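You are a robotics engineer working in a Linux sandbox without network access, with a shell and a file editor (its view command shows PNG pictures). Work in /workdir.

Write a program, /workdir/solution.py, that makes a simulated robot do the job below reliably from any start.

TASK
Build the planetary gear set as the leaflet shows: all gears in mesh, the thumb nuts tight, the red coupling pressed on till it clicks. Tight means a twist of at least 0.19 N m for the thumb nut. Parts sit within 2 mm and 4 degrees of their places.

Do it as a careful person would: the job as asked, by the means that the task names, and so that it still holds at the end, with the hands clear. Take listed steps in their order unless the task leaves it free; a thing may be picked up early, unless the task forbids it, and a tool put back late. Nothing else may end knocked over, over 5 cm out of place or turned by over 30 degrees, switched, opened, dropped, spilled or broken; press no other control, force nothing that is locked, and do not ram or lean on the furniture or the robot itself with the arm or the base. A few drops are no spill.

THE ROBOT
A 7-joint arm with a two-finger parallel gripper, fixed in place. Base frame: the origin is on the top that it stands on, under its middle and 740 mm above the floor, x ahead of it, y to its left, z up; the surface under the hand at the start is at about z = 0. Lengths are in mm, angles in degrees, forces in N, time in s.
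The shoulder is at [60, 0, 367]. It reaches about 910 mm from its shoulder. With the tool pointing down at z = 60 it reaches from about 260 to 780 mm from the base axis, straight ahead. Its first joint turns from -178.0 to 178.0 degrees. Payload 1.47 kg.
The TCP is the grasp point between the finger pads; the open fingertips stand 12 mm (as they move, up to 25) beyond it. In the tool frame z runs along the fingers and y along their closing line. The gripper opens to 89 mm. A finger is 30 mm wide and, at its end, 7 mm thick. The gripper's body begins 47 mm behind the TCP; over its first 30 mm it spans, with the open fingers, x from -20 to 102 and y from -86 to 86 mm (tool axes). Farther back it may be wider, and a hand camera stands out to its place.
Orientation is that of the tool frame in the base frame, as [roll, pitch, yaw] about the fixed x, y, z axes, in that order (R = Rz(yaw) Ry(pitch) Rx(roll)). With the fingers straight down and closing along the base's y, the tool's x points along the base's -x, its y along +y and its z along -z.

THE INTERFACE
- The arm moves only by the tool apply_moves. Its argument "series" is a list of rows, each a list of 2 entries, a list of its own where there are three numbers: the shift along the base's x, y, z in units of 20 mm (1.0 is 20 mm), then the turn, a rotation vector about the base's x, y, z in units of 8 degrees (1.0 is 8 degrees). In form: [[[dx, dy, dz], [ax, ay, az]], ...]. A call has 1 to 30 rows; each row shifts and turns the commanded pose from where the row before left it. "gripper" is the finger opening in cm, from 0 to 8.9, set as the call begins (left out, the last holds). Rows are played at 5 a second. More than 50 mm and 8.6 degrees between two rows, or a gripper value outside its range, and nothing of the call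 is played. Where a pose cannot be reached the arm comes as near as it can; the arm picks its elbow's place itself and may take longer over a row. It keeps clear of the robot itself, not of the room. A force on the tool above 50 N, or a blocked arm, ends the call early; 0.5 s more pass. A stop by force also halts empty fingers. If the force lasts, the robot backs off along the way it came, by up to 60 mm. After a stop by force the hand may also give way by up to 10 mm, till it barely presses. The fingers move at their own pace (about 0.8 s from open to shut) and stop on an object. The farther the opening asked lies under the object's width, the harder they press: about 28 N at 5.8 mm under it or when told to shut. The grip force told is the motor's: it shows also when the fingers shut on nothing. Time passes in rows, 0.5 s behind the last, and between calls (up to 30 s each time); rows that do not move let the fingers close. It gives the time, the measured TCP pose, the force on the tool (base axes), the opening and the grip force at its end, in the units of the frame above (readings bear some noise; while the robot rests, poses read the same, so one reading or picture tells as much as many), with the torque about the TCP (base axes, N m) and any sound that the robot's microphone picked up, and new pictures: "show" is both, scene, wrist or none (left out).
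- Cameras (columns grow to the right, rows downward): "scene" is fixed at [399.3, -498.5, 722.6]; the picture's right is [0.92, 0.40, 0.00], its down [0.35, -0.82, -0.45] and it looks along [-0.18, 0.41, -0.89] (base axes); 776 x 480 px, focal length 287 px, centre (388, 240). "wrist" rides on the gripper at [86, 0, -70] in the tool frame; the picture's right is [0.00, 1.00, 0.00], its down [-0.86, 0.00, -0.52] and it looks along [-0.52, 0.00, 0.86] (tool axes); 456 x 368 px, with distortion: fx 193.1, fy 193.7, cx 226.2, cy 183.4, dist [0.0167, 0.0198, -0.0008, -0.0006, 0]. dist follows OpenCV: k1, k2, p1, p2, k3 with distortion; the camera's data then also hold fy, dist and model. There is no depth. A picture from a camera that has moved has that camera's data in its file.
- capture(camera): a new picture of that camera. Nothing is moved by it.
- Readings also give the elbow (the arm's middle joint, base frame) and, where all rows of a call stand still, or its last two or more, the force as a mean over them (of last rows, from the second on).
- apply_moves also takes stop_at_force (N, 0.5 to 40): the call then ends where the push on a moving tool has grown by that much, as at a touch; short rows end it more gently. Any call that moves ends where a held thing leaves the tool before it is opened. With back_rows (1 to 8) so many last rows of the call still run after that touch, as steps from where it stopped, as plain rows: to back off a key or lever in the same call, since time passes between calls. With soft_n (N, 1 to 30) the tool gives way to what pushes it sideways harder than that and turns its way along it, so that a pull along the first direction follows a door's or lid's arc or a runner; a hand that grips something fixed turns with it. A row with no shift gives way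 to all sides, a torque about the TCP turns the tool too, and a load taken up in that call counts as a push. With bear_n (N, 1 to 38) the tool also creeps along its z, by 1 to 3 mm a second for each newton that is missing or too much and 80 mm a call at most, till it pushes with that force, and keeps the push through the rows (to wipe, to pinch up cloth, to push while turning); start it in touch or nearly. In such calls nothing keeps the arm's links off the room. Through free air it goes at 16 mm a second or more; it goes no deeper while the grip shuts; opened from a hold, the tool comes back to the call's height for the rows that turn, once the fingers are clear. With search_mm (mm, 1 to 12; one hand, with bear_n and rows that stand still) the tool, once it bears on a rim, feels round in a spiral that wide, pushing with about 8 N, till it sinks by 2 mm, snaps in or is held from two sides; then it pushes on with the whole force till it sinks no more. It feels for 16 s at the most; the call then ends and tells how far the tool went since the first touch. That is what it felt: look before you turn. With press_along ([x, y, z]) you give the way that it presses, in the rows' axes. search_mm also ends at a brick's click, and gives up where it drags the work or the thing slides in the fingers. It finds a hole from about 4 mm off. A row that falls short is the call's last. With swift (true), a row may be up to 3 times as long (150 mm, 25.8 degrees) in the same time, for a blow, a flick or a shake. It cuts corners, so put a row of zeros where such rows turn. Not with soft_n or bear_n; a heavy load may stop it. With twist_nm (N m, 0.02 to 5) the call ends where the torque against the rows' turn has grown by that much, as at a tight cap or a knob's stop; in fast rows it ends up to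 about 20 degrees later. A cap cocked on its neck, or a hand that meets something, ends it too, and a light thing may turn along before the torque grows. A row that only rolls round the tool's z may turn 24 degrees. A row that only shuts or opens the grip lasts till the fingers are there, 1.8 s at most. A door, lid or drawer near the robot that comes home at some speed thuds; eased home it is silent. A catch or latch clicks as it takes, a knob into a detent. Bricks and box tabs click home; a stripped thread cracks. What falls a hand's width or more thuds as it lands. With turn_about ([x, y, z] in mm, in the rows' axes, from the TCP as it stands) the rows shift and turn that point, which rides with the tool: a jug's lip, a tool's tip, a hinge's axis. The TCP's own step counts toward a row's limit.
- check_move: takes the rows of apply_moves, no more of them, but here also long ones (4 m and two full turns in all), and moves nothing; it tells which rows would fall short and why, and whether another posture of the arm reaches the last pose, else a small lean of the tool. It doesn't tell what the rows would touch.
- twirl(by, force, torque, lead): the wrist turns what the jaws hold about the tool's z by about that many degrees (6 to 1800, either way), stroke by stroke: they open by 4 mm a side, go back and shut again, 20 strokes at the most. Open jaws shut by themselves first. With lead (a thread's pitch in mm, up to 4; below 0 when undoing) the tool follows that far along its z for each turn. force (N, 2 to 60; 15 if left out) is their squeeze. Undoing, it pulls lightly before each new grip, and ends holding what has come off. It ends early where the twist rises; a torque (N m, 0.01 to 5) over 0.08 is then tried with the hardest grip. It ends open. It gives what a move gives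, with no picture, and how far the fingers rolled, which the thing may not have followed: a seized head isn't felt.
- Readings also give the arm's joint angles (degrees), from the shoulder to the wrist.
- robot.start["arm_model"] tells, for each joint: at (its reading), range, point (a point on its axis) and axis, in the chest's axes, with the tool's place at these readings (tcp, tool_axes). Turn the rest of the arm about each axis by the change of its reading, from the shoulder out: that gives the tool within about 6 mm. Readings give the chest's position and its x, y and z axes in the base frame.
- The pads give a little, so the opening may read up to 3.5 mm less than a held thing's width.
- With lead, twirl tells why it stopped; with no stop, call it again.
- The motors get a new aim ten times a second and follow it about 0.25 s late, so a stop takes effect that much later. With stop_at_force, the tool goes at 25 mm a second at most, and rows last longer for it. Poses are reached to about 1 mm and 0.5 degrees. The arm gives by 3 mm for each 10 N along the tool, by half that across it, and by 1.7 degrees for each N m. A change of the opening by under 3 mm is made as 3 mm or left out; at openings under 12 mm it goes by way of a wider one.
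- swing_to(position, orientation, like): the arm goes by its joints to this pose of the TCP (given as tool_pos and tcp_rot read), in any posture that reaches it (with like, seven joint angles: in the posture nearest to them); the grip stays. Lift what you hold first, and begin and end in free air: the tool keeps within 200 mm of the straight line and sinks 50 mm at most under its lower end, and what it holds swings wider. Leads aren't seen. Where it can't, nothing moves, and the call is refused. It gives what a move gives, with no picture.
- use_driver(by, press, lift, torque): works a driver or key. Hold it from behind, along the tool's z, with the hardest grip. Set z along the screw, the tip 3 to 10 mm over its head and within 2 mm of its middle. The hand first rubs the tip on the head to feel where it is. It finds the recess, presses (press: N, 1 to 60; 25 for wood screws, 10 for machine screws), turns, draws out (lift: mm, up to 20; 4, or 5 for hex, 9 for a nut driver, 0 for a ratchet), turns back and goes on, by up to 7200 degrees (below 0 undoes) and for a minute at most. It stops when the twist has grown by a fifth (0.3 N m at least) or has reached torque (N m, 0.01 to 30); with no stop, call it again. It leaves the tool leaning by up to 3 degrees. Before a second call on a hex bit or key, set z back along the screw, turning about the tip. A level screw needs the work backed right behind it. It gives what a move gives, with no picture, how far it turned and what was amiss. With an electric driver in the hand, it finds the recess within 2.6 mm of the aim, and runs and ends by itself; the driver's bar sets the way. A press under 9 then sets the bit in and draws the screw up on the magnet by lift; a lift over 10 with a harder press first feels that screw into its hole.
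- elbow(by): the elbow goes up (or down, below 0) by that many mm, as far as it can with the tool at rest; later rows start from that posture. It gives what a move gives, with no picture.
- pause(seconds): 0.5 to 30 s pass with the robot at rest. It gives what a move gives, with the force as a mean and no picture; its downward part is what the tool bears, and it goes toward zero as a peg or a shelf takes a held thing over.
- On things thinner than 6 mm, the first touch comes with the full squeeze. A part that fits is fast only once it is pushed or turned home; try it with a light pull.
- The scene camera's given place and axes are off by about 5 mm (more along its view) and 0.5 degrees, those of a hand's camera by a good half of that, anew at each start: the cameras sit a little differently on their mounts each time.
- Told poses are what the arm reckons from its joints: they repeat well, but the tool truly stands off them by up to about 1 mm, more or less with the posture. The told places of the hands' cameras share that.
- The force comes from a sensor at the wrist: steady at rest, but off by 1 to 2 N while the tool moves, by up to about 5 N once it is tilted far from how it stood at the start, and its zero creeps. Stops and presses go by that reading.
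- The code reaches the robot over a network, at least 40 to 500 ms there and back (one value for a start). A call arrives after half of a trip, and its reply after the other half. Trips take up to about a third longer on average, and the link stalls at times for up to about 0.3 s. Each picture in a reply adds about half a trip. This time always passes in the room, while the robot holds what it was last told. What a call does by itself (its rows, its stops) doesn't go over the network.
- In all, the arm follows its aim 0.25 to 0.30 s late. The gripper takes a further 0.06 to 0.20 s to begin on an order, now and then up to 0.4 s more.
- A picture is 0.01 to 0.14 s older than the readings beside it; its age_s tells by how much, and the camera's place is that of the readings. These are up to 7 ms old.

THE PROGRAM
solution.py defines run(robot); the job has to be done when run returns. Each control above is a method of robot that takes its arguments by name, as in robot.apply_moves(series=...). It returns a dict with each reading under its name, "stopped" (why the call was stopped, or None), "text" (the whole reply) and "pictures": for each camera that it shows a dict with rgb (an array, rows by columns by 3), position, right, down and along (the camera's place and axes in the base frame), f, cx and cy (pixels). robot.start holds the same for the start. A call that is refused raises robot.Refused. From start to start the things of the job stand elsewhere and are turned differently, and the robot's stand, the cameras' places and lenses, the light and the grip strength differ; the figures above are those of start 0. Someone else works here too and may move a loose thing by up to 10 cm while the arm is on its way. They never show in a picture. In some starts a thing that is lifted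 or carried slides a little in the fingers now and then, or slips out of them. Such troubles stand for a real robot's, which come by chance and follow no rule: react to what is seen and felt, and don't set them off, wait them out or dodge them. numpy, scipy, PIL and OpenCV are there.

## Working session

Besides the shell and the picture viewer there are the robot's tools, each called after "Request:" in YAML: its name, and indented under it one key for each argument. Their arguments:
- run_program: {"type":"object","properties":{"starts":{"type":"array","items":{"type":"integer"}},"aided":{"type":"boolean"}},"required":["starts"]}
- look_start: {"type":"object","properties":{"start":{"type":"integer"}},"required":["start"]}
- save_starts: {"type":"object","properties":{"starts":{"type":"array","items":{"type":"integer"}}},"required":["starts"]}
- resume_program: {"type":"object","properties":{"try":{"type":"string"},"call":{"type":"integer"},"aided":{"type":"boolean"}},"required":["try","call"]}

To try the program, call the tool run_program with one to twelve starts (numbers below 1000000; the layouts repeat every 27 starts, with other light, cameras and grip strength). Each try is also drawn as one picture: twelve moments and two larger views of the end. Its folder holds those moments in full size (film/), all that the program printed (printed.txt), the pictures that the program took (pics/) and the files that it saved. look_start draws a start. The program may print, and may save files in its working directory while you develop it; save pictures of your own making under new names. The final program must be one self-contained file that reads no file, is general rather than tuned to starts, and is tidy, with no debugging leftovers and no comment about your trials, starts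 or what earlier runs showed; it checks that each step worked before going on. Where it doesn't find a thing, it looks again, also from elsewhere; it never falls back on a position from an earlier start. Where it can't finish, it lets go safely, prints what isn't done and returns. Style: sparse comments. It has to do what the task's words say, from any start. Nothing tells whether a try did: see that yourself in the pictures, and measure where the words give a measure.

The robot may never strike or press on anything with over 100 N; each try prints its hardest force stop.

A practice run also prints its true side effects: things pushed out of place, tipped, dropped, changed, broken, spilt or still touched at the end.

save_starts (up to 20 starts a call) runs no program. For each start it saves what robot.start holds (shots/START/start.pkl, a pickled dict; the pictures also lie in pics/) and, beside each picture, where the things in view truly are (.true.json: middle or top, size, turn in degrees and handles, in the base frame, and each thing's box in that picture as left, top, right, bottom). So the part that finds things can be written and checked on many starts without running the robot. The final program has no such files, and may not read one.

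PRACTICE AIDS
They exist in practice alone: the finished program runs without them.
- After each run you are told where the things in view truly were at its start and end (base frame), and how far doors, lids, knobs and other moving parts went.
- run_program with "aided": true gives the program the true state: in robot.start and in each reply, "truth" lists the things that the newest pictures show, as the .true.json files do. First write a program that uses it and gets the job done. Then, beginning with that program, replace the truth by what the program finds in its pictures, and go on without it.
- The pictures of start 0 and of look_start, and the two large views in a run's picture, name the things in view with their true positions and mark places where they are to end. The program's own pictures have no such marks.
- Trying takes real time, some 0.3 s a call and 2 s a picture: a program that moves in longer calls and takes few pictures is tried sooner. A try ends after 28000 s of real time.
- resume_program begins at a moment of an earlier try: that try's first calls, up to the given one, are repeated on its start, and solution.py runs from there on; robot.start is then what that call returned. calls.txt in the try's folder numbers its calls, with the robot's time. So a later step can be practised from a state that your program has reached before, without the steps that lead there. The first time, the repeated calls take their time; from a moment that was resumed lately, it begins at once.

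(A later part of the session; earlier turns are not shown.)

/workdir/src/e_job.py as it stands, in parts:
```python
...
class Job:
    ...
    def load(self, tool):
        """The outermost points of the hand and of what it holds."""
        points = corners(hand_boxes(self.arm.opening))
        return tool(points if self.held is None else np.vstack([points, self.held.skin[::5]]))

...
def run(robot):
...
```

```bash
cd /workdir && cat dev/build.sh dev/aid.py dev/rec.py dev/mock.py dev/off.py dev/dump.py
```

```text
#!/bin/bash
# dev/build.sh [final]
cd /workdir; cat src/a_geom.py src/b_vision.py src/c_arm.py src/d_plan.py src/e_job.py > solution.py
[ "$1" = final ] || cat dev/rec.py dev/aid.py >> solution.py
python3 -c "import solution"

import traceback, base64, zlib
NOTES=[]; STATES=[]; STATE=None
_run=run
def run(robot):
    rec=Rec(robot)
    def note(*a): NOTES.append(f"{len(rec.log)-1} t{rec.log[-1][2].get('clock',0):.0f} "+' '.join(str(np.round(x,2)) if isinstance(x,(float,np.floating,np.ndarray)) else str(x) for x in a))
    def truth():
        for m,k,d in rec.log[::-1]:
            if d.get('truth'): return d['truth']
        return []
    def err(kind,pose):
        c=pose([0,0,SHAPES[kind].height/2]); T=[t for t in truth() if NM.get(t['name'])==kind]
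        if not T: return 'notruth'
        t=min(T,key=lambda t:np.linalg.norm(c-t['centre']))
        return f"err{np.round(c-t['centre'],1)} lean {pose.lean:.1f}/{t['tilt']}"+(f" dyaw {wrap(pose.yaw-t['yaw'],PERIODS[kind]):.1f}" if kind in PERIODS else '')
    def wrapm(cls,name,after):
        old=getattr(cls,name)
        def f(self,*a,**k):
            r=old(self,*a,**k); after(self,r,*a,**k); return r
        setattr(cls,name,f)
    G=globals(); last=[0]
    es=G['edge_scores']
    def es2(*a):
        r=es(*a); last[0]=float(r.max()); return r
    G['edge_scores']=es2
    ap=G['appraise']
    def ap2(views,thing,reach):
        r=ap(views,thing,reach)
        if reach==6: note('sight',thing.kind,r.score,'edge',last[0],'moved',r.pose.p-thing.pose.p,err(r.kind,r.pose))
        return r
    G['appraise']=ap2
    if not hasattr(Job,'_w'):
        Job._w=1
        wrapm(Job,'place_carrier',lambda j,r,t:note('place_carrier',r,last[0],err('carrier',j.site.carrier)))
        wrapm(Job,'calibrate',lambda j,r:note('calib',j.arm.mount,last[0],err('carrier',j.site.carrier)))
        wrapm(Job,'survey',lambda j,r,*a:note('survey',len(j.site.loose),'; '.join(f'{t.kind} {t.score:.2f} {t.pose.p.round()} {t.pose.lean:.0f}' for t in j.site.loose)))
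        wrapm(Job,'track',lambda j,r,v:note('track',r,j.site.carrier.p,j.site.carrier.yaw))
        wrapm(Job,'match',lambda j,r,v,p:note(' match',p.kind,r.score,err(p.kind,j.site.carrier@r.pose)))
        wrapm(Job,'watch_hold',lambda j,r,v:note('hold',j.held.kind,j.held.score,j.held.pose.p,err(j.held.kind,v.tool@j.held.pose)))
        wrapm(Job,'grasp',lambda j,r,t,*a:note('GRASP',t.kind,t.pose.p,'tilt',180-r.tool.lean,'cost',r.cost,'op',j.arm.opening,'gf',j.arm.reply['grip_force'],'off',j.arm.pose.p-r.tool.p,'q',j.arm.joints.round()))
        wrapm(Job,'feel',lambda j,r,g,*a:note(' feel left',r,'side',(j.arm.pose.p-g.p)[:2],'F',j.arm.force,bool(j.arm.stopped)))
        wrapm(Job,'insert',lambda j,r,k,i,a:note('INSERT',k,i,r,'foot',j.site.carrier.inverse()((j.arm.pose@j.held.pose).p)-j.site.seat(k,i).p*(1,1,0),'q',j.arm.joints.round()))
        wrapm(Job,'set_down',lambda j,r,l:note('SETDOWN',l,j.site.loose[-1].pose.p))
        def oncall(a,r,name,**k):
            if name!='apply_moves' or 'bear_n' in k: note('  call',name,{x:y for x,y in k.items() if x not in('series','like','position','orientation')},a.pose.p,'|',a.stopped,'|',[l for l in a.reply['text'].split('\n') if l.split(':')[0] not in KNOWN])
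            elif a.stopped and 'as much as was asked' not in a.stopped: note('  STOP',a.pose.p,a.stopped[:150])
            if a.reply.get('heard'): note('  HEARD',a.reply['heard'])
        wrapm(Arm,'call',oncall)
        oldrec=Job.recover
        def recov(j): note('RECOVER',traceback.format_exc().strip().split('\n')[-1]); oldrec(j)
        Job.recover=recov
        oldfit=Job.fit
        def fit(j,k,i):
            P=lambda t:(t.kind,t.pose.p,t.pose.R,t.score)
            STATES.append(dict(call=len(rec.log)-1,kind=k,index=i,mount=j.arm.mount,carrier=(j.site.carrier.p,j.site.carrier.R),built=[P(t) for t in j.site.built],loose=[P(t) for t in j.site.loose],surveyed=j.surveyed,margins=zlib.compress(np.clip(j.site.margins,-120,120).astype(np.int8).tobytes()),start={k:v for k,v in j.start.items() if k not in('pictures','truth')}))
            note('==== fit',k,i); return oldfit(j,k,i)
        Job.fit=fit
    if STATE:
        st=pickle.loads(base64.b64decode(STATE)); now=rec.start; rec.start=st['start']
        def build(j):
            j.arm.note(now); j.arm.mount=st['mount']; j.site.carrier=Pose(*st['carrier']); T=lambda t:Thing(t[0],Pose(t[1],t[2]),t[3])
            j.site.built=[T(t) for t in st['built']]; j.site.loose=[T(t) for t in st['loose']]; j.surveyed=st['surveyed']
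            j.site.margins=np.frombuffer(zlib.decompress(st['margins']),np.int8).reshape(j.site.margins.shape).astype(np.float32)
            for k,i in STEPS[len(j.site.built):st.get('upto')]: j.step(k,i)
        Job.build=build
    try: _run(rec)
    except Exception: print(traceback.format_exc()[-700:]); note(traceback.format_exc())
    finally:
        rec.save(); open('notes.txt','w').write('\n'.join(NOTES)); pickle.dump(STATES,open('states.pkl','wb'))
KNOWN='stopped text clock tool_pos tcp_rot wrist_force moment opening grip_force elbow pictures truth'.split()+['joint angles','chest position','chest axes','mean force','stops so far','joints allow a turn about the tool\'s z of']


import pickle, time
np.set_printoptions(precision=2, suppress=True, linewidth=170)
NM={'ring gear':'ring','planet pin':'pin','planet gear':'planet','bronze bush':'bush','sun gear':'sun','carrier cover':'cover','thumb nut':'nut','drive coupling':'coupling','planet carrier':'carrier','leaflet':'leaflet'}
class Rec:
    def __init__(s, robot):
        s.r=robot; s.start=robot.start; s.Refused=robot.Refused; s.log=[('start',{},s.strip(robot.start))]
    def strip(s,d):
        d=dict(d)
        if d.get('pictures'):
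            d['pictures']={k:dict(v,rgb=cv2.imencode('.png',np.asarray(v['rgb']))[1]) for k,v in d['pictures'].items()}
        return d
    def __getattr__(s,name):
        def f(**k):
            try: d=getattr(s.r,name)(**k)
            except s.Refused as e:
                s.log.append((name,k,{'refused':str(e)})); raise
            s.log.append((name,k,s.strip(d))); return d
        return f
    def save(s): pickle.dump(s.log,open('log.pkl','wb'))
"""kinematic mock with truth instead of vision: finds runtime errors and planning failures"""
import sys,json,pickle,time
exec(''.join(open(f'src/{n}.py').read() for n in 'a_geom b_vision c_arm d_plan e_job'.split()))
exec(open('dev/rec.py').read())
def world(s):
    th=json.load(open(f'shots/{s}/pics/000_scene.true.json'))['things']
    out=[];leaf=None
    for t in th:
        k=NM.get(t['name']); c=np.array(t['centre'])
        if k=='leaflet': leaf=t
        elif k=='carrier': car=Pose(c*(1,1,0),spin(t['yaw']))
        elif k:
            if t['tilt']>30:
                lean,foot=RESTS[k][-1]; p=Pose(UP*foot,spin(t['yaw']+(0))@turn([0,lean,0]))
                p=p.moved((c-p([0,0,SHAPES[k].height/2]))*(1,1,0))
            else: p=Pose(np.array([*c[:2],max(t['foot_top_z'][0],0)]),spin(t['yaw']))
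            out.append(Thing(k,p,1.3))
    return car,out,leaf
class Mock:
    class Refused(Exception): pass
    def __init__(s,n):
        s.start=pickle.load(open(f'shots/{n}/start.pkl','rb')); s.car,s.things,s.leaf=world(n)
        s.kin=Arm(s); s.pose=s.kin.pose; s.op=88.8; s.held=None; s.clock=0; s.calls=0; s.pics=0; s.notes=[]; s.mom=0; s.snap=''
        s.stand=stand_points(); s.q=s.kin.joints
    def reply(s,stopped=None):
        s.calls+=1; s.clock+=0.8
        return dict(tool_pos=s.pose.p.tolist(),tcp_rot=Rotation.from_matrix(s.pose.R).as_euler('xyz',degrees=True).tolist(),wrist_force=[0,0,0],moment=[0,0,s.mom],opening=s.op,stopped=stopped,text='',heard=s.snap,**{'joint angles':[0]*7},pictures=s.start['pictures'])
    def support(s,t):
        loc=s.car.inverse()@t.pose
        if np.hypot(*loc.p[:2])<60: return t.pose.p[2]-HEIGHTS[t.kind][1]
        return t.skin[:,2].min()
    def apply_moves(s,series,gripper=None,stop_at_force=None,show=None,**k):
        assert 1<=len(series)<=30
        if show: s.pics+=1
        if gripper is not None:
            assert 0<=gripper<=8.9
            g=gripper*10
            if s.held and g>s.op:
                t=s.held[0]; s.held=None; loc=s.car.inverse()@t.pose
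                if np.hypot(*loc.p[:2])<60: t.pose=t.pose.moved(UP*(HEIGHTS[t.kind][0]-t.pose.p[2]))
                else: t.pose=t.pose.moved(-UP*t.skin[:,2].min())
            if not s.held:
                if g<s.op:
                    for t in s.things:
                        l=s.pose.inverse()(t.skin); l=l[(abs(l[:,0])<15)&(abs(l[:,1])<s.op/2)&(l[:,2]<25)&(l[:,2]>-10)]
                        if len(l) and np.ptp(l[:,1])>g:
                            g=np.ptp(l[:,1])-0.5; s.held=(t,s.pose.inverse()@t.pose)
                            if t.kind=='ring': g=15.2
                s.op=g
            if not s.held: s.mom=0
        for sh,ro in series:
            sh,ro=np.array(sh)*20.,np.array(ro)*8.
            assert np.linalg.norm(sh)<=50 and np.linalg.norm(ro)<=8.6,(sh,ro)
        for sh,ro in series:
            sh,ro=np.array(sh)*20.,np.array(ro)*8.
            n=int(np.linalg.norm(sh)/(0.5 if stop_at_force else 12))+1
            s.clock+=max(0.2,np.linalg.norm(sh)/25 if stop_at_force else 0)
            for i in range(n):
                new=s.pose.moved(sh/n,ro/n)
                sp=s.kin.spare_reach(new)
                if sp<0 or sp>508: s.notes.append(f'reach {new.p.round()} {sp:.0f}'); return s.reply('short')
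                if s.held and s.held[0].kind=='nut' and s.car.inverse()(s.held[0].pose.p)[2]<54 and level_gap(s.held[0].pose.p,s.car.p)<60:
                    s.mom+=0.03; s.pose=new; continue
                if s.held:
                    t=s.held[0]; old=t.pose; t.pose=new@s.held[1]
                    if s.support(t)<-0.3 and sh[2]<0:
                        t.pose=old
                        if not stop_at_force: s.notes.append(f'rammed {t.kind}')
                        return s.reply('force')
                if new(corners(hand_boxes(s.op)))[:,2].min()<-0.3:
                    if not stop_at_force: s.notes.append('rammed bench')
                    return s.reply('force')
                if s.op<6 and level_gap(new.p,s.car.p)<5:
                    if new.p[2]<25+102 and stop_at_force: return s.reply('force')
                    if new.p[2]<25+96: s.snap='snap'
                s.pose=new
                if (not stop_at_force or i==n-1) and np.linalg.norm(sh)+np.linalg.norm(ro)>0:
                    B=hand_boxes(s.op)
                    for name,pts in [('stand',s.stand),('carrier',s.car(SHAPES['carrier'].skin))]+[(t.kind,t.skin) for t in s.things if not(s.held and t is s.held[0]) and level_gap(t.middle,new.p)<260]:
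                        if box_gap(new,B,pts)<=0: s.notes.append(f'hand hits {name} at {new.p.round()} held {s.held and s.held[0].kind}')
                        if s.held and level_gap(s.held[0].middle,s.car.p)>45 and s.held[0].kind!='ring':
                            sk=s.held[0].shape.skin
                            if box_gap(s.held[0].pose,[(sk.min(0)*.8,sk.max(0)*(.8,.8,1))],pts)<=0: s.notes.append(f'{s.held[0].kind} hits {name} at {new.p.round()}')
        return s.reply()
    def check_move(s,series):
        assert len(series)<=30
        p=s.pose; ok=True
        for sh,ro in series:
            p=p.moved(np.array(sh)*20.,np.array(ro)*8.); ok&=0<s.kin.spare_reach(p)<508
        return dict(text='every row is in reach' if ok else 'no')
    def swing_to(s,position,orientation,like):
        s.pose=Pose(np.array(position),Rotation.from_euler('xyz',orientation,degrees=True).as_matrix()); s.clock+=3; return s.reply()
    def twirl(s,**k): s.clock+=180; s.op=33; return s.reply('torque')
def patch(m):
    g=globals()
    def fsurvey(site,views,wanted,dismissed):
        pts=grid(MAP_TICKS,MAP_TICKS,[0]); mar=330-abs(np.cross(unit(m.car.p),pts)[:,2])
        if m.leaf:
            l=Pose(np.array(m.leaf['centre'])*(1,1,0),spin(m.leaf['yaw'])).inverse()(pts)
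            mar=np.minimum(mar,np.hypot(np.maximum(abs(l[:,0])-210,0),np.maximum(abs(l[:,1])-96,0))-1)
        site.margins=mar.reshape(site.margins.shape).astype(np.float32)
        site.loose=[Thing(t.kind,t.pose,1.3) for t in m.things if level_gap(t.middle,m.car.p)>60]
    Site.survey=fsurvey
    g['carrier_spot']=lambda v:(0.8,m.car.p.copy())
    def pc(job,turns): job.site.carrier=m.car; return True
    Job.place_carrier=pc
    g['fit_mount']=lambda v,p:(1,np.zeros(6),m.car)
    g['edge_scores']=lambda *a:np.array([0.6])
    Job.track=lambda j,v:True
    def match(j,v,part):
        p=j.site.carrier(part.pose.p); return Thing(part.kind,part.pose,0.6*any(t.kind==part.kind and np.linalg.norm(t.pose.p-p)<2 for t in m.things))
    Job.match=match
    def wh(j,v): j.held=Thing(j.held.kind,m.held[1],0.6)
    Job.watch_hold=wh
    def ap(v,t,r):
        o=min((o for o in m.things if o.kind==t.kind),key=lambda o:level_gap(o.middle,t.middle)); return Thing(t.kind,o.pose,1.3)
    g['appraise']=ap
    if not hasattr(Job,'_grasp'):
        Job._grasp,Job._sd=Job.grasp,Job.set_down
    def gr(j,t,gs,dragging=False):
        r=Job._grasp(j,t,gs,dragging); tilt=180-r.tool.lean
        if r.cost>20 or tilt>1: m.notes.append(f'{t.kind} r{j.arm.radius(t.middle):.0f} cost {r.cost:.0f} tilt {tilt:.0f} lean {t.pose.lean:.0f}>{r.lean:.0f}'+' drag'*dragging)
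        return r
    Job.grasp=gr
    def sd(j,lean): k=j.held.kind; Job._sd(j,lean); m.notes.append(f'setdown {k}')
    Job.set_down=sd
if __name__=='__main__':
  for n in map(int,sys.argv[1:]):
    t0=time.time(); m=Mock(n); patch(m)
    print('==',n,len(m.things)); run(m)
    seen=[]; [seen.append(x) for x in m.notes if x.split(' at ')[0] not in [y.split(' at ')[0] for y in seen[-3:]]]
    print(f'   cpu {time.time()-t0:.0f} clock {m.clock:.0f} calls {m.calls} pics {m.pics}:','; '.join(seen)[:900],flush=True)
"""helpers to look at recorded runs offline"""
import sys,json,pickle,time
exec(''.join(open(f'src/{n}.py').read() for n in 'a_geom b_vision c_arm d_plan e_job'.split()))
exec(open('dev/rec.py').read())
class Dummy:
    class Refused(Exception): pass
def tool_of(d): return Pose(np.array(d['tool_pos'],float),Rotation.from_euler('xyz',d['tcp_rot'],degrees=True).as_matrix())
def pic(d,cam='wrist'): p=d['pictures'][cam]; return dict(p,rgb=cv2.imdecode(p['rgb'],1))
def view(log,i,mount=None):
    d=log[i][2]; e=[x[2] for x in log[:i+1] if 'tool_pos' in x[2]][-1]; return View(pic(d),mount,tool_of(e),e['opening'])
def shots(log): return [i for i,(m,k,d) in enumerate(log) if (d.get('pictures') or {}).get('wrist') is not None]
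def job(n=18):
    r=Dummy(); r.start=pickle.load(open(f'shots/{n}/start.pkl','rb')); return Job(r)
def draw(v,items,scale=3,box=None):
    im=cv2.resize(v.rgb[:,:,::-1].copy(),None,fx=scale,fy=scale,interpolation=cv2.INTER_CUBIC)
    for (shape,pose),c in zip(items,[(0,255,0),(0,0,255),(255,0,255),(255,255,0)]*9):
        for p in v.edges(shape,pose)[1]: cv2.circle(im,tuple(((p+.5)*scale).astype(int)),1,c,-1)
    if box is not None:
        c=(v.pixel(box[0])*scale).astype(int); h=box[1]*scale
        im=cv2.copyMakeBorder(im,h,h,h,h,0)[c[1]:c[1]+2*h,c[0]:c[0]+2*h]
    return im
import sys,pickle,numpy as np
np.set_printoptions(precision=1,suppress=True,linewidth=200)
log=pickle.load(open(f'runs/{sys.argv[1]}/log.pkl','rb'))
for i in range(int(sys.argv[2]),min(int(sys.argv[3])+1,len(log))):
    m,k,d=log[i]
    if 'tool_pos' not in d: print(i,m,d.get('text',d.get('refused',''))[:int(sys.argv[4]) if len(sys.argv)>4 else 100].replace('\n',' ')); continue
    s=np.array(k.get('series',[[[0]*3]*2]),float); o={a:(round(b,2) if isinstance(b,float) else b) for a,b in k.items() if a not in('series','like','position','orientation')}
    print(i,m[:5],len(s),s[:,0].sum(0)*20,(s[:,1].sum(0)*8),*[f'{a[:6]}={b}' for a,b in o.items()],'>',np.array(d['tool_pos']),np.array(d['tcp_rot']),'F',np.array(d['wrist_force']),'M',d['moment'],d['opening'],np.array(d['joint angles']).round().astype(int),(d['stopped'] or '')[:40])
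```

```bash
cd /workdir && ls runs && for s in 18 11 8; do echo == $s; grep -n -A28 "==== fit nut 0" runs/014_start$s/notes.txt | cut -c1-260 | head -40; done
```

```text
003_start10
004_start0
005_start0
006_start0
007_start0
008_start10
009_start0
009_start14
009_start2
009_start20
009_start22
009_start5
010_start18
011_start18
012_start18
013_start11
013_start18
013_start20
013_start8
014_start11
014_start18
014_start20
014_start8
== 18
158:237 t411 ==== fit nut 0
159-240 t416 sight nut 1.65 edge 0.71 moved [-0.11 -0.84  0.  ] err[-1.1 -0.1 -0.3] lean 0.0/0
160-243 t420  feel left 0.06 side [ 1.27 -0.88] F [-0.3  0.3  0.2] False
161-244 t421 GRASP nut [657.93   2.88   0.  ] tilt 0.0 cost -1.15 op 24.9 gf 28.2 off [ 1.17 -0.88  0.31] q [  1.  50.  -1.  94.   1.  36. -20.]
162-247 t427 hold nut 0.63 [-1.22 -0.17 33.93] err[-0.9  1.4 -0.4] lean 0.2/0
163-247 t427 track True [ 503.05 -110.92    0.11] -101.57
164-249 t429  feel left 0.37 side [-0.04  0.3 ] F [-0.3  0.3 -0.6] False
165-250 t430 hold nut 0.65 [-0.96  0.01 33.94] err[-0.6  0.8 -0.1] lean 0.2/0
166-250 t430 track True [ 502.71 -111.27   -0.09] -101.45
167-254 t435  feel left 5.94 side [-0.23 -0.03] F [0.  0.9 0.1] True
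168-254 t435 INSERT nut 0 True foot [ 0.14 -0.12 59.95] q [  1.  27. -17. 127.  16.  28.  28.]
169-261 t445  feel left 2.44 side [ 1.43 -0.1 ] F [0.  0.3 0.1] True
170-261 t445 RECOVER <run_path>.Trouble: the fingers do not get around the nut
171-268 t454  feel left -0.12 side [ 0.03 -1.  ] F [-0.2  0.   0. ] False
172-271 t532   call twirl {'by': 1800, 'force': 15, 'torque': 0.24, 'lead': 1.0} [ 507.2 -136.8   99.8] | None | ['fingers rolled: 1130.0', 'strokes: 7']
173-275 t600   call twirl {'by': 1800, 'force': 15, 'torque': 0.24, 'lead': 1.0} [ 502.9 -145.4   94.9] | None | ['fingers rolled: 720.0', 'strokes: 5']
174-278 t663   call twirl {'by': 1800, 'force': 15, 'torque': 0.24, 'lead': 1.0} [ 501.1 -145.5   95.1] | the twist at the wrist rose to the torque asked for | ['fingers rolled: 477.0', 'strokes: 5']
175-286 t676 track True [ 496.85 -113.21    1.28] -100.17
176-286 t676  match nut 0.78 err[0.1 0.9 1. ] lean 0.0/0
177-286 t676 ==== fit nut 1
178-302 t703 survey 3 nut 1.53 [ 759. -268.    0.] 0; nut 1.50 [ 703. -203.    0.] 0; coupling 1.40 [ 196. -269.    0.] 0
179-305 t714 sight nut 1.6 edge 0.69 moved [ 0.   -0.01  0.  ] err[-0.9  0.8 -0.3] lean 0.0/0
180-308 t718  feel left -0.29 side [0.02 0.37] F [-0.9  0.3 -0.2] False
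181-309 t719 GRASP nut [ 703.08 -203.17    0.  ] tilt 0.0 cost -2.35 op 24.9 gf 27.5 off [-0.08  0.27 -0.29] q [-19.  65.   3.  66.  -4.  50.   2.]
182-312 t726 hold nut 0.71 [ 0.44 -0.54 33.62] err[-0.6 -0.5 -0.1] lean 0.9/0
183-312 t726 track True [ 495.78 -113.57    0.17] -98.78
184-314 t728  feel left 1.27 side [ 0.63 -0.01] F [-0.4  0.5 -0.9] False
185-315 t729 hold nut 0.71 [ 0.52 -0.76 33.59] err[-1.4 -0.2 -0.1] lean 0.2/1
186-315 t729 track True [ 495.57 -113.47    0.01] -98.79
== 11
169:253 t426 ==== fit nut 0
170-256 t430 sight nut 1.69 edge 0.74 moved [ 0.49 -0.05  0.  ] err[-0.6  0.2 -0.3] lean 0.0/0
171-259 t433  feel left 0.2 side [-0.3 -0.2] F [ 0.  -0.4  0.2] False
172-260 t434 GRASP nut [ 458.4 -109.8    0. ] tilt 0.0 cost -0.16 op 23.9 gf 27.8 off [ 0.1  -0.3   0.61] q [-16.  29.   0. 139.   0.  12. -30.]
173-263 t439 hold nut 0.67 [-0.2  -0.49 34.32] err[-0.2  0.8 -0.8] lean 0.2/0
174-263 t439 track True [435.13  80.72  -0.03] -81.23
175-265 t441  feel left -0.25 side [-0.33 -0.93] F [ 0.1 -0.5 -0.6] False
176-266 t442 hold nut 0.72 [-0.37 -0.81 34.16] err[-0.3  1.3  0.1] lean 0.3/1
177-266 t442 track True [435.18  80.9    0.1 ] -81.23
178-270 t447  feel left 5.55 side [-0.24  0.06] F [-0.1 -0.5  0.8] True
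179-270 t447 INSERT nut 0 True foot [-0.21 -0.21 59.56] q [  8.  16.  -1. 143.   2.  20.  44.]
180-277 t457  feel left -0.2 side [0.58 0.56] F [-0.1 -0.2  0.1] False
181-281 t525   call twirl {'by': 1800, 'force': 15, 'torque': 0.24, 'lead': 1.0} [447.2  52.1  97. ] | None | ['fingers rolled: 950.0', 'strokes: 6']
182-285 t593   call twirl {'by': 1800, 'force': 15, 'torque': 0.24, 'lead': 1.0} [443.   50.9  98.3] | None | ['fingers rolled: 720.0', 'strokes: 5']
183-287 t669   call twirl {'by': 1800, 'force': 15, 'torque': 0.24, 'lead': 1.0} [454.8  51.8  98. ] | the twist at the wrist rose to the torque asked for | ['fingers rolled: 581.0', 'strokes: 6']
184-297 t681 track True [430.51  79.19   0.25] -78.24
185-297 t681  match nut 0.81 err[ 0.5  0.3 -0.1] lean 0.0/0
186-297 t681 ==== fit nut 1
187-300 t685 sight nut 1.66 edge 0.71 moved [-0.18  0.77  0.  ] err[-0.6  0.7 -0.3] lean 0.0/0
188-303 t689  feel left -0.59 side [-0.07  0.52] F [-0.1 -0.2 -0.2] False
189-304 t690 GRASP nut [609.37   9.68   0.  ] tilt 0.0 cost -1.75 op 24.3 gf 28.2 off [-0.17  0.42 -0.59] q [  5.  44.  -4. 107.   6.  29. -14.]
190-307 t695 hold nut 0.73 [-0.05  0.51 33.13] err[ 0.3 -0.3  0.2] lean 0.4/0
191-307 t695 track True [430.34  78.99   0.3 ] -77.82
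192-309 t697  feel left -0.55 side [0.17 0.35] F [ 0.1 -0.5 -0.8] False
193-310 t698 hold nut 0.77 [ 0.08  0.49 33.  ] err[ 0.4 -0.5 -0.5] lean 0.7/1
194-310 t698 track True [430.38  78.96   0.  ] -77.85
195-314 t703  feel left 6.01 side [-0.13 -0.49] F [ 0.  -0.4  0.3] True
196-314 t703 INSERT nut 1 True foot [ 0.56 -0.23 60.01] q [ 10.  16.   6. 143.  -8.  22. -42.]
197-321 t713  feel left -0.3 side [0.08 0.27] F [ 0.  -0.1  0.1] False
== 8
171:258 t450 ==== fit nut 0
172-261 t455 sight nut 1.67 edge 0.72 moved [-0.43  0.06  0.  ] err[ 0.6  0.1 -0.3] lean 0.0/0
173-264 t458  feel left 0.11 side [-0.08 -0.01] F [-0.1  0.2  0.8] False
174-265 t460 GRASP nut [363.58 -65.89   0.  ] tilt 0.0 cost -2.35 op 23.1 gf 27.7 off [ 0.02 -0.01  0.11] q [ -8.  21.  -1. 158.  14.   1. -10.]
175-268 t465 hold nut 0.59 [ 0.06  0.26 34.04] err[-0.2  0.4 -0. ] lean 0.3/0
176-268 t465 track True [491.84  33.43  -0.08] -161.67
177-270 t467  feel left 0.02 side [0.14 0.35] F [-0.2  0.3  0. ] False
178-271 t468 hold nut 0.63 [ 0.09  0.35 34.1 ] err[-0.1  0.6 -0.4] lean 0.2/1
179-271 t468 track True [491.71  33.53   0.12] -161.71
180-272 t470  feel left 9.19 side [ 0.76 -0.23] F [-0.8  0.4  1. ] True
181-273 t479   call apply_moves {'bear_n': 8, 'search_mm': 4, 'press_along': [0, 0, -1]} [467.    6.9  93.7] | stopped in row 3: it sank and bears again, or is held from two sides; the commanded pose is now the measured one | ['the tool went since the first to
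182-274 t480 INSERT nut 0 True foot [ 1.05 -0.13 59.48] q [  4.  17.  -3. 141.   2.  23. -38.]
183-278 t488  feel left 1.08 side [-0.06 -0.05] F [-1.1 -0.9  3.3] False
184-282 t554   call twirl {'by': 1800, 'force': 15, 'torque': 0.24, 'lead': 1.0} [466.2   6.5  91.2] | None | ['fingers rolled: 1060.0', 'strokes: 7']
185-285 t617   call twirl {'by': 1800, 'force': 15, 'torque': 0.24, 'lead': 1.0} [460.8  10.2 101.4] | None | ['fingers rolled: 720.0', 'strokes: 5']
186-287 t620   call twirl {'by': 1800, 'force': 15, 'torque': 0.24, 'lead': 1.0} [471.2  14.3 106. ] | the grip shut on nothing | ['fingers rolled: 0.0', 'strokes: 0']
187-289 t622   STOP [472.5  12.7 105.7] stopped in row 1: the force on the tool passed its limit at 65 N (the readings are from after the stop); the commanded pose is now the measured one
188-294 t629 RECOVER <run_path>.Trouble: the nut holds only 0.00 N m
189-298 t635 RECOVER <run_path>.Trouble: the arm did not get through: out of reach
190-302 t640 RECOVER <run_path>.Trouble: the arm did not get through: out of reach
191-306 t645 RECOVER <run_path>.Trouble: the arm did not get through: out of reach
192-310 t650 RECOVER <run_path>.Trouble: the arm did not get through: out of reach
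193-314 t655 RECOVER <run_path>.Trouble: the arm did not get through: out of reach
```

```bash
cd /workdir && cat dev/phys.py | head -110
```

```text
def run(robot):
    rec=Rec(robot)
    try: test(rec)
    finally: rec.save()

def test(robot):
    arm=Arm(robot)
    T=[(NM[t['name']],np.array([*t['centre'][:2],0.]),t['yaw']) for t in robot.start['truth']]
    def say(w): print(len(robot.log)-1,w,arm.pose.p,'F',arm.force,'M',arm.moment,'op',arm.opening,arm.reply['grip_force'],'|',arm.stopped,'|',[l for l in arm.reply['text'].split('\n') if ':' not in l or 'sound' in l][:3])
    _,c,cy=[t for t in T if t[0]=='carrier'][0]
    az=arm.azimuth(c)
    arm.move(Pose(np.array([*arm.pose.p[:2],max(330,arm.pose.p[2])]),arm.pose.R))
    arm.swing(hand_pose(polar(430,az,300)+(60,0,0),az,10))
    def go(pose,safe=140):
        up=Pose(np.array([*arm.pose.p[:2],max(safe,arm.pose.p[2])]),arm.pose.R)
        over=Pose(np.array([*pose.p[:2],max(safe,pose.p[2])]),pose.R)
        if not arm.follow(line(arm.pose,up)+arm.arc(up,over)+line(over,pose)): say('go')
    V=[]
    for y in (-100,0,100):
        go(hand_pose(c+UP*100-polar(15,az+y),az+y),100); V.append(arm.look())
    arm.mount,C=fit_mount(V,Pose(c,spin(cy)))
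    print('mount',arm.mount,C.p,C.yaw)
    def near(angles,ref): return min(angles,key=lambda a:abs(wrap(a-ref)))
    def pick(kind,k,tip,width,off=0):
        _,p,yaw=[t for t in T if t[0]==kind][k]; a=arm.azimuth(p)
        pose=Pose(p,spin(yaw)); 
        at=p+polar(off,a+90)
        go(hand_pose(at+UP*(SHAPES[kind].height+45),a)); 
        v=arm.look()
        if kind in PERIODS: pose=edge_search([v],SHAPES[kind],[Pose(p,spin(y)) for y in np.arange(0,PERIODS[kind],1.5)],disc(1,.5))
        pose=edge_fit([v],SHAPES[kind],pose,freedom(2,2,yaw=2*(kind in PERIODS)))
        print(kind,'fit',pose.p-p,'yaw',round(wrap(pose.yaw-yaw,PERIODS.get(kind,360)),1),edge_scores([v],SHAPES[kind],pose))
        arm.grip(width+14)
        g=hand_pose(pose.p+polar(off,a+90)+UP*(tip+tip_reach(width)),a)
        arm.move(g.moved(UP*10),stop_at_force=10); arm.settle(g); say('down')
        arm.grip(max(width-9,0)); arm.wait(2); say('shut')
        held=arm.pose.inverse()@pose
        arm.move(arm.pose.moved(UP*100)); say('up')
        return held
    def check(kind,held):
        v=arm.look(); pose=edge_fit([v],SHAPES[kind],arm.pose@held,freedom(1,1,.3,1,1,2*(kind in PERIODS),arm.pose.R),pivot=10)
        new=arm.pose.inverse()@pose
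        print('  inhand',new.p-held.p,turn_between(held.R,new.R),edge_scores([v],SHAPES[kind],pose))
        return new
    def put(kind,held,spot,heading,clear,press=10,yaws=None):
        held=check(kind,held)
        tool=hand_pose([0,0,0],heading)
        if yaws is not None: tool=tool.moved(0,[0,0,wrap(yaws-(tool@held).yaw,PERIODS[kind])])
        tool=tool.moved(spot-(tool@held).p)
        go(tool.moved(UP*clear),160); arm.settle(tool.moved(UP*clear)); check(kind,held); say('over')
        arm.move(tool.moved(-UP*3),step=3,stop_at_force=6); say('touch'); print('   foot',(arm.pose@held).p-spot)
        return held,tool
    def free(width):
        arm.grip(width+6); say('open'); arm.move(arm.pose.moved(UP*90)); say('left')
        v=arm.look()
        print('   truth',[(NM[t['name']],t['centre'],t['tilt'],t['foot_top_z']) for t in robot.log[-1][2].get('truth',[]) if level_gap(np.array(t['centre']),C.p)<70 and NM.get(t['name'])==last[0]])
    last=['ring']
    pins=[bearing(C(s)-C.p) for s in PIN_SPOTS]
    held=pick('ring',0,6,10,60)
    put('ring',held,C([0,0,SEAT_Z]),near([a-90 for a in pins],az),45); free(14)
    def refit():
        nonlocal C
        go(hand_pose(C.p+UP*110,az),110); v=arm.look()
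        new=edge_fit([v],SHAPES['carrier'],C,freedom(2,2,yaw=2)); print('carrier moved',new.p-C.p,new.yaw-C.yaw)
        return v
    v=refit()
    ring=edge_search([v],SHAPES['ring'],[Pose(C([0,0,SEAT_Z]),spin(y)) for y in np.arange(0,8.5,.5)],disc(1,.5))
    ring=edge_fit([v],SHAPES['ring'],ring,freedom(1,1,yaw=1)); print('ring',ring.p-C.p,ring.yaw,edge_scores([v],SHAPES['ring'],ring))
    last[0]='bush'
    held=pick('bush',0,9,24)
    put('bush',held,C([0,0,6.5]),near([a+s for a in pins for s in (90,-90)],az),60); free(24)
    last[0]='pin'
    for k in range(3):
        held=pick('pin',k,28,12)
        put('pin',held,C(PIN_SPOTS[k]+UP*5),near([pins[k]+90,pins[k]-90],az),62); free(12)
    last[0]='planet'; P=[]
    for k in range(3):
        held=pick('planet',k,15.5,22)
        # ring yaw marks a gap
        yaw=pins[k]+(ring.yaw-pins[k])*42/15
        P.append(yaw)
        put('planet',held,C(PIN_SPOTS[k]+UP*SEAT_Z),near([pins[k]+90,pins[k]-90],az),48,yaws=yaw); free(22)
    last[0]='sun'
    held=pick('sun',0,45,12)
    ys=[pins[k]+15-wrap(P[k]-pins[k]-180,24)*15/12 for k in range(3)]; print('sun yaws',wrap(np.array(ys),30))
    put('sun',held,C([0,0,11.5]),az,58,yaws=ys[0]); free(12)
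    last[0]='cover'
    held=pick('cover',0,7.5,30)
    put('cover',held,C([0,0,POST_Z]),az,42,yaws=C.yaw); free(30)
    last[0]='nut'
    for k in range(2):
        held=pick('nut',k,14,25)
        a=bearing(C(POST_SPOTS[k])-C.p)
        put('nut',held,C(POST_SPOTS[k]+UP*62),near([a,a+180],az),28)
        for _ in range(3):
            arm.call('twirl',by=1800,force=15,torque=0.25,lead=1.0); say('twirl'); print(arm.reply['text'][:600])
        free(25)
    last[0]='coupling'
    held=pick('coupling',0,10,28)
    put('coupling',held,C([0,0,65.5]),az,25)
    arm.wait(15,bear_n=30); say('press'); print(arm.reply['text'][:600])
    free(28)
```

```bash
cd /workdir && python3 dev/dump.py 014_start18 254 286 | cut -c1-230; python3 dev/dump.py 014_start11 285 296 | cut -c1-230; python3 - <<'E'
import pickle
log=pickle.load(open('runs/014_start18/log.pkl','rb'))
print(log[281][2]['text'])
E
```

```text
254 apply 7 [ -0.4  -0.4 -16. ] [ 0.  -0.4 -0. ] stop_a=5 > [ 514.4 -146.2   93.8] [-179.9   -0.3  -57.3] F [0.  0.9 0.1] M [-0.11, 0.01, 0.01] 24.9 [  1  27 -17 127  16  28  28] stopped in row 7: the force on the tool 
255 apply 1 [0. 0. 0.] [0. 0. 0.] grippe=3.09 > [ 514.3 -146.3   93.7] [-179.9   -0.3  -57.3] F [-0.2  0.4 -0.1] M [-0.07, -0.03, 0.0] 30.8 [  1  27 -17 127  16  28  28] 
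256 apply 4 [ 0.  0. 40.] [0. 0. 0.] > [ 513.6 -146.   133.5] [-179.9   -0.3  -57.3] F [ 0.   0.4 -0.5] M [-0.06, 0.0, 0.0] 30.8 [  3  21 -20 127  13  33  30] 
257 apply 12 [  0.6   0.6 -16.6] [ 0.   0.3 75.9] grippe=3.3 > [ 515.9 -145.4  117.2] [-180.     0.1   18.9] F [-0.5  0.4  0.1] M [-0.07, -0.07, 0.01] 33.6 [-12  22  -5 127   4  31 -39] 
258 apply 1 [-1.7 -0.  -0.3] [ 0.  -0.1 -0.3] > [ 513.6 -145.6  116.4] [-180.     0.    18.3] F [-0.3  0.5  0. ] M [-0.08, -0.04, 0.01] 33.6 [-12  22  -6 127   4  31 -39] 
259 apply 1 [0.6 0.2 0.5] [-0.  -0.   0.3] > [ 514.6 -145.   117.5] [-180.     0.    18.3] F [-0.5  0.4 -0.1] M [-0.08, -0.09, 0.0] 33.6 [-12  22  -6 127   4  31 -39] 
260 apply 1 [-0.4 -0.4 -0.6] [-0.  -0.   0.3] > [ 513.4 -145.8  116.3] [180.    0.   18.8] F [-0.2  0.4 -0.3] M [-0.08, -0.03, 0.01] 33.6 [-12  22  -5 127   4  31 -40] 
261 apply 5 [  0.8   0.4 -20.4] [ 0.   0.  -0.2] stop_a=5.0 > [ 515.6 -145.5   98.4] [-179.9    0.    18.8] F [0.  0.3 0.1] M [-0.06, -0.02, 0.0] 33.6 [-13  25  -5 127   4  28 -40] stopped in row 5: the force on the tool 
262 apply 1 [0. 0. 0.] [0. 0. 0.] grippe=3.96 > [ 515.1 -145.    98.7] [180.    0.1  18.8] F [-0.5  0.4  0. ] M [-0.05, -0.08, 0.0] 39.5 [-12  25  -5 127   4  28 -40] 
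263 apply 4 [ 0.  0. 40.] [0. 0. 0.] > [ 514.4 -145.3  138.9] [180.    0.   18.9] F [-0.1  0.4  0. ] M [-0.07, -0.02, 0.0] 39.5 [-12  19  -6 127   3  34 -39] 
264 apply 3 [ -0.2  -0.1 -22. ] [ 0.   0.  -0.3] grippe=3.3 > [ 514.  -145.4  116.2] [180.    0.1  18.3] F [-0.2  0.5 -0.1] M [-0.09, -0.04, -0.01] 32.8 [-12  22  -5 127   4  31 -39] 
265 apply 1 [ 0.2 -0.   0.7] [ 0.  -0.1  0.3] > [ 514.8 -144.5  117.5] [180.    0.   18.4] F [-0.3  0.1 -0.4] M [-0.02, -0.05, 0.0] 32.8 [-12  22  -5 127   4  31 -39] 
266 apply 1 [-0.6 -0.9 -0.6] [0.  0.  0.2] > [ 514.6 -146.1  116.4] [-180.     0.    18.8] F [-0.3  0.5  0.2] M [-0.08, -0.04, 0.01] 32.8 [-12  22  -5 127   4  31 -39] 
267 apply 1 [-0.4  0.7  0.5] [-0.  -0.  -0.2] > [ 514.  -145.1  117.5] [-180.     0.    18.3] F [-0.5  0.4 -0.3] M [-0.06, -0.07, 0.0] 32.8 [-12  22  -5 127   4  31 -39] 
268 apply 5 [  0.2  -0.3 -21.6] [-0.  -0.   0.3] stop_a=5.0 > [ 514.2 -146.4   95.8] [180.    0.   18.8] F [-0.2  0.   0. ] M [-0.06, -0.05, 0.01] 32.8 [-13  25  -5 127   4  28 -40] 
269 apply 1 [-0.   1.   0.1] [ 0.  0. -0.] > [ 513.4 -145.6   96. ] [180.    0.   18.8] F [ 0.  -0.1  0.3] M [-0.09, -0.03, 0.0] 32.8 [-13  25  -5 127   4  28 -40] 
270 apply 1 [ 0.8  0.2 -0.1] [ 0.  0. -0.] > [ 514.4 -145.3   95.9] [180.    0.   18.8] F [-0.5 -0.5  0.1] M [-0.08, -0.04, 0.02] 32.5 [-13  25  -5 127   4  28 -40] 
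271 twirl 1 [0. 0. 0.] [0. 0. 0.] by=1800 force=15 torque=0.24 lead=1.0 > [ 507.2 -136.8   99.8] [179.4   0.1 148.9] F [-0.4  0.6  0. ] M [-0.12, -0.07, 0.0] 86.5 [ 29  33 -44 127  42  36 164] 
272 apply 1 [ 7.  -8.6 -3.9] [-0.5  0.4  0. ] > [ 513.8 -145.6   95.5] [179.8  -0.2 148.9] F [-0.4  0.1  0.2] M [-0.03, -0.07, 0.0] 86.5 [ 27  35 -44 124  42  37 164] 
273 apply 1 [0.4 0.2 0.4] [-0.3 -0.1  0. ] > [ 514.9 -145.    96.9] [180.    0.3 148.9] F [-0.7  0.5 -0.1] M [-0.08, -0.11, 0.01] 86.5 [ 27  35 -44 124  42  36 164] 
274 apply 1 [-0.7 -0.4 -1. ] [0.2 0.3 0. ] > [ 513.6 -145.7   95.6] [-179.7   -0.4  148.9] F [-0.3  0.2  0.1] M [-0.04, -0.04, 0.02] 86.5 [ 27  36 -44 124  42  37 164] 
275 twirl 1 [0. 0. 0.] [0. 0. 0.] by=1800 force=15 torque=0.24 lead=1.0 > [ 502.9 -145.4   94.9] [179.6   0.1 148.6] F [-0.5  0.3 -0.2] M [-0.06, -0.08, 0.0] 83.7 [ 27  34 -44 127  42  35 163] 
276 apply 1 [11.3 -0.   1. ] [-0.3  0.3  0. ] > [ 513.7 -146.1   96.2] [-179.9   -0.2  148.6] F [-0.4  0.4 -0.1] M [-0.08, -0.07, 0.01] 83.7 [ 27  35 -44 124  42  37 164] 
277 apply 1 [ 0.5  0.7 -0.3] [-0.  -0.2  0. ] > [ 514.5 -145.6   96.2] [-179.9   -0.2  148.6] F [-0.2  0.5 -0.1] M [-0.1, -0.03, 0.0] 83.7 [ 27  35 -44 124  42  37 165] 
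278 twirl 1 [0. 0. 0.] [0. 0. 0.] by=1800 force=15 torque=0.24 lead=1.0 > [ 501.1 -145.5   95.1] [ 179.5    0.2 -107.4] F [-0.2  0.6 -0.2] M [-0.11, -0.04, 0.0] 82.9 [  8  27 -25 128  23  30  73] the twist at the wrist rose to the
279 apply 1 [13.1  0.1 -1.7] [-0.3 -0.4  0. ] > [ 514.4 -145.6   93.5] [ 179.8   -0.2 -107.5] F [-0.6  0.4 -0.3] M [-0.08, -0.09, 0.01] 82.9 [  8  28 -24 126  23  30  74] 
280 apply 3 [0. 0. 0.] [0. 0. 0.] > [ 514.3 -145.4   93.8] [ 179.8   -0.2 -107.5] F [-0.4  0.4 -0.4] M [-0.08, -0.06, 0.0] 82.9 [  8  28 -24 126  23  30  74] 
281 apply 1 [0. 0. 0.] [0. 0. 0.] grippe=0.0 > [ 510.  -144.4   91.7] [ 179.2    0.2 -107.3] F [-8.1  1.7  0.7] M [0.01, 0.04, 0.06] 23.2 [  7  28 -24 126  23  30  73] 
282 apply 1 [0. 0. 0.] [ 0.  -0.  -1.5] > [ 510.  -144.5   91.7] [ 179.3    0.2 -108.1] F [-7.2  1.6  0.5] M [-0.01, 0.07, 0.3] 23.2 [  8  28 -24 126  23  30  74] 
283 apply 1 [0. 0. 0.] [0. 0. 0.] grippe=3.1 > [ 510.1 -144.5   91.7] [ 179.3    0.2 -108.2] F [-0.6  0.4 -0.1] M [-0.08, -0.09, -0.01] 30.5 [  8  28 -24 126  23  30  74] 
284 apply 4 [ 0.  0. 40.] [0. 0. 0.] > [ 514.3 -145.   133.6] [-180.     0.2 -108.8] F [ 0.   0.1 -0.7] M [-0.03, -0.01, 0.0] 30.5 [ 10  22 -28 126  19  35  78] 
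285 apply 14 [-15.5  19.4  -0.7] [-4.1 -2.2 92.8] grippe=7.0 > [ 499.  -125.7  132.8] [-179.8   -5.3  -16. ] F [-0.2  0.4 -0.2] M [-0.08, -0.04, 0.0] 69.7 [ -4  15 -11 136   8  23  -6] 
286 apply 1 [0. 0. 0.] [0. 0. 0.] show=wrist > [ 499.  -125.8  132.8] [-179.8   -5.3  -16.1] F [-0.6  0.4 -0.3] M [-0.1, -0.1, 0.0] 69.7 [ -4  16 -11 136   8  23  -6] 
285 twirl 1 [0. 0. 0.] [0. 0. 0.] by=1800 force=15 torque=0.24 lead=1.0 > [443.   50.9  98.3] [179.6  -0.2 167.7] F [-0.1 -0.5 -0.4] M [0.06, 0.0, 0.01] 83.2 [ 53  19 -41 145  33  24 176] 
286 apply 1 [14.7  1.9 -2.2] [-0.4 -0.1 -0. ] > [457.8  52.7  95.8] [-180.    -0.2  167.9] F [-0.1 -0.3  0.1] M [0.04, -0.01, 0.01] 83.2 [ 55  23 -43 141  36  27 173] 
287 twirl 1 [0. 0. 0.] [0. 0. 0.] by=1800 force=15 torque=0.24 lead=1.0 > [454.8  51.8  98. ] [-179.6   -0.2  -17.6] F [ 0.  -0.4  0.2] M [0.03, 0.0, 0.01] 83.2 [ 16  15  -8 144   6  21  20] the twist at the wrist rose to the torq
288 apply 1 [ 2.9  1.  -4.4] [-0.3  0.3  0. ] > [457.2  52.4  93.4] [179.8   0.3 -17.6] F [-0.2 -0.5  0.1] M [0.05, -0.02, 0.01] 83.2 [ 16  16  -8 143   6  21  21] 
289 apply 1 [0.5 0.4 0.2] [ 0.1 -0.3  0. ] > [458.1  53.4  93.6] [179.9  -0.2 -17.6] F [ 0.  -0.5  0. ] M [0.05, 0.0, 0.01] 83.2 [ 16  16  -8 143   6  20  21] 
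290 apply 1 [-0.4 -0.6 -0. ] [0.2 0.2 0. ] > [458.1  52.6  94.4] [-179.6   -0.2  -17.6] F [-0.4 -0.8  0.1] M [0.1, -0.05, 0.01] 83.2 [ 16  16  -7 143   7  20  20] 
291 apply 3 [0. 0. 0.] [0. 0. 0.] > [458.   52.6  94.2] [-179.6   -0.2  -17.6] F [-0.4 -0.8  0.1] M [0.09, -0.05, 0.01] 83.2 [ 16  16  -7 143   7  20  20] 
292 apply 1 [0. 0. 0.] [0. 0. 0.] grippe=0.0 > [457.5  51.   94.2] [-179.8   -0.1  -17.9] F [-0.8 -4.1  1.4] M [-0.1, 0.07, 0.08] 23.2 [ 16  16  -8 143   6  21  20] 
293 apply 1 [0. 0. 0.] [-0.   0.  -1.5] > [457.7  51.   94.2] [-180.    -0.1  -19. ] F [-0.2 -4.5  0.6] M [-0.06, 0.02, 0.29] 23.2 [ 16  16  -8 143   6  21  22] 
294 apply 1 [0. 0. 0.] [0. 0. 0.] grippe=3.1 > [457.7  51.   94.1] [-180.    -0.1  -19. ] F [ 0.  -0.5  0.1] M [0.05, 0.0, 0.0] 30.4 [ 16  16  -8 143   6  21  22] 
295 apply 4 [ 0.  0. 40.] [0. 0. 0.] > [457.4  52.8 133.5] [-179.6   -0.1  -19. ] F [-0.1 -0.5  0. ] M [0.06, -0.01, 0.01] 30.4 [ 17   9  -9 144   4  27  24] 
296 apply 6 [-20.8  12.4  -0.4] [-0.8 -4.8 28.8] grippe=7.0 > [437.   64.9 133.2] [179.9  -4.8   9.6] F [ 0.3 -0.4  0. ] M [0.05, 0.05, 0.01] 69.5 [ 16   5  -6 151   1  19  -1] 
clock: 667.1
tool_pos: [510.0, -144.4, 91.7]
tcp_rot: [179.2, 0.2, -107.3]
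wrist_force: [-8.1, 1.7, 0.7]
mean force: [-5.25, 1.57, 0.88]
moment: [0.01, 0.04, 0.06]
opening: 23.2
grip_force: 28.0
joint angles: [7.4, 28.4, -24.1, 126.2, 23.0, 30.4, 73.0]
elbow: [243.1, 2.0, 601.9]
joints allow a turn about the tool's z of: [130.0, -310.0]
chest position: [-0.1, 0.1, 367.0]
chest axes: [[1.0, 0.0, 0.0], [0.0, 1.0, 0.0], [0.0, 0.0, 1.0]]
```

```bash
cd /workdir && grep -n "STOP\|RECOVER" runs/014_start20/notes.txt | cut -c1-200; python3 - <<'E'
import pickle,subprocess
log=pickle.load(open('runs/014_start20/log.pkl','rb'))
for i,(m,k,d) in enumerate(log):
    if 'left the tool' in (d.get('stopped') or ''):
        print(subprocess.run(f'python3 dev/dump.py 014_start20 {i-2} {i}',shell=True,capture_output=True,text=True).stdout[:900], [round(log[j][2].get('clock',0),1) for j in range(i-3,i+1)], d['stopped'])
E
```

```text
73:140 t279   STOP [363.4  78.6 115.4] stopped in row 5: the held thing left the tool; the commanded pose is now the measured one
74:140 t279 RECOVER <run_path>.Trouble: the sun slipped out of the fingers
88:187 t372   STOP [290.  124.   85.2] stopped in row 4: the held thing left the tool; the commanded pose is now the measured one
89:187 t372 RECOVER <run_path>.Trouble: the planet slipped out of the fingers
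169:374 t665   STOP [355.4  92.5  97. ] stopped in row 4: the held thing left the tool; the commanded pose is now the measured one
170:374 t665 RECOVER <run_path>.Trouble: the planet slipped out of the fingers
211:478 t840   STOP [321.7 166.8  89.3] stopped in row 4: the held thing left the tool; the commanded pose is now the measured one
212:478 t840 RECOVER <run_path>.Trouble: the planet slipped out of the fingers
138 apply 4 [ 0.  0. 45.] [0. 0. 0.] > [249.6  30.  110.5] [179.9  20.    9.3] F [ 0.   0.2 -1.3] M [-0.04, -0.01, 0.03] 12.0 [ 31  -8 -23 167  -5  40   4] 
139 apply 1 [0. 0. 0.] [0. 0. 0.] show=wrist > [249.8  30.1 110.3] [179.9  20.    9.3] F [ 0.4  0.1 -1.2] M [-0.03, 0.04, 0.01] 12.0 [ 31  -8 -23 167  -5  40   4] 
140 apply 6 [112.2  48.1 -25.3] [0.1 0.4 5.2] > [363.4  78.6 115.4] [-179.8   20.4   14.2] F [0.7 0.1 0. ] M [-0.01, 0.07, 0.01] 0.0 [ 39  12 -24 143   7  47  -5] stopped in row 5: the held thing left th
 [273.9, 275.6, 276.6, 278.7] stopped in row 5: the held thing left the tool; the commanded pose is now the measured one
185 apply 6 [ -0.1  -0.1 -29.8] [ 0.3 -0.1  0.3] stop_a=4 > [290.1 124.2  39.9] [179.8   0.  -11.9] F [-0.2  0.2  0.2] M [-0.03, -0.02, 0.03] 36.8 [ 31  16   4 167  24  -3  23] 
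186 apply 1 [0. 0. 0.] [0. 0. 0.] grippe=0.0 > [289.8 124.   39.9] [179.8   0.  -11.4] F [-0.1 -0.1  1.7] M [0.01, -0.01, 0.02] 22.0 [ 31  16   4 167  24  -3  22] 
187 apply 4 [ 0.  0. 45.] [0. 0. 0.] > [290.  124.   85.2] [-179.9    0.1  -11.4] F [-0.1  0.1  0.2] M [-0.02, -0.01, 0.02] 0.0 [ 54   1 -25 170   4   9  37] stopped in row 4: the held thing left th
 [366.5, 368.6, 370.0, 371.9] stopped in row 4: the held thing left the tool; the commanded pose is now the measured one
372 apply 4 [ 0.  0. 45.] [0. 0. 0.] > [354.2 146.7  86.2] [-179.7    0.    26.6] F [-0.1 -0.3 -1.1] M [0.04, -0.01, 0.02] 22.0 [-16  12  37 156 -27  16  19] 
373 apply 1 [0. 0. 0.] [0. 0. 0.] show=wrist > [354.3 146.8  85.9] [-179.7    0.1   26.5] F [-0.1 -0.4 -0.9] M [0.06, -0.01, 0.01] 22.0 [-16  12  36 156 -27  16  19] 
374 apply 5 [  0.2 -53.6 -24.7] [-0.1 -0.6 -9. ] > [355.4  92.5  97. ] [-179.9   -0.7   17.4] F [ 0.  -0.4  0.4] M [0.06, 0.01, 0.02] 0.0 [-29   5  42 162 -15  14  10] stopped in row 4: the held thing left th
 [660.9, 662.5, 663.6, 665.4] stopped in row 4: the held thing left the tool; the commanded pose is now the measured one
476 apply 4 [ 0.  0. 45.] [0. 0. 0.] > [362.2 131.2  85.4] [179.9   0.   23.5] F [-0.2 -0.3 -0.7] M [0.03, -0.03, 0.01] 22.0 [  3  10  18 157 -13  14  10] 
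477 apply 1 [0. 0. 0.] [0. 0. 0.] show=wrist > [362.6 131.4  85.3] [179.9   0.   23.6] F [ 0.  -0.3 -1. ] M [0.03, -0.01, 0.01] 22.0 [  3  10  18 157 -13  14  10] 
478 apply 5 [-41.2  35.4 -24.7] [-0.1  0.5  8.9] > [321.7 166.8  89.3] [-179.8    0.3   32.3] F [-0.3 -0.3  0.6] M [0.03, -0.05, 0.02] 0.0 [  5   7  24 161 -11  14   8] stopped in row 4: the held thing left th
 [834.9, 836.6, 837.7, 839.8] stopped in row 4: the held thing left the tool; the commanded pose is now the measured one
```

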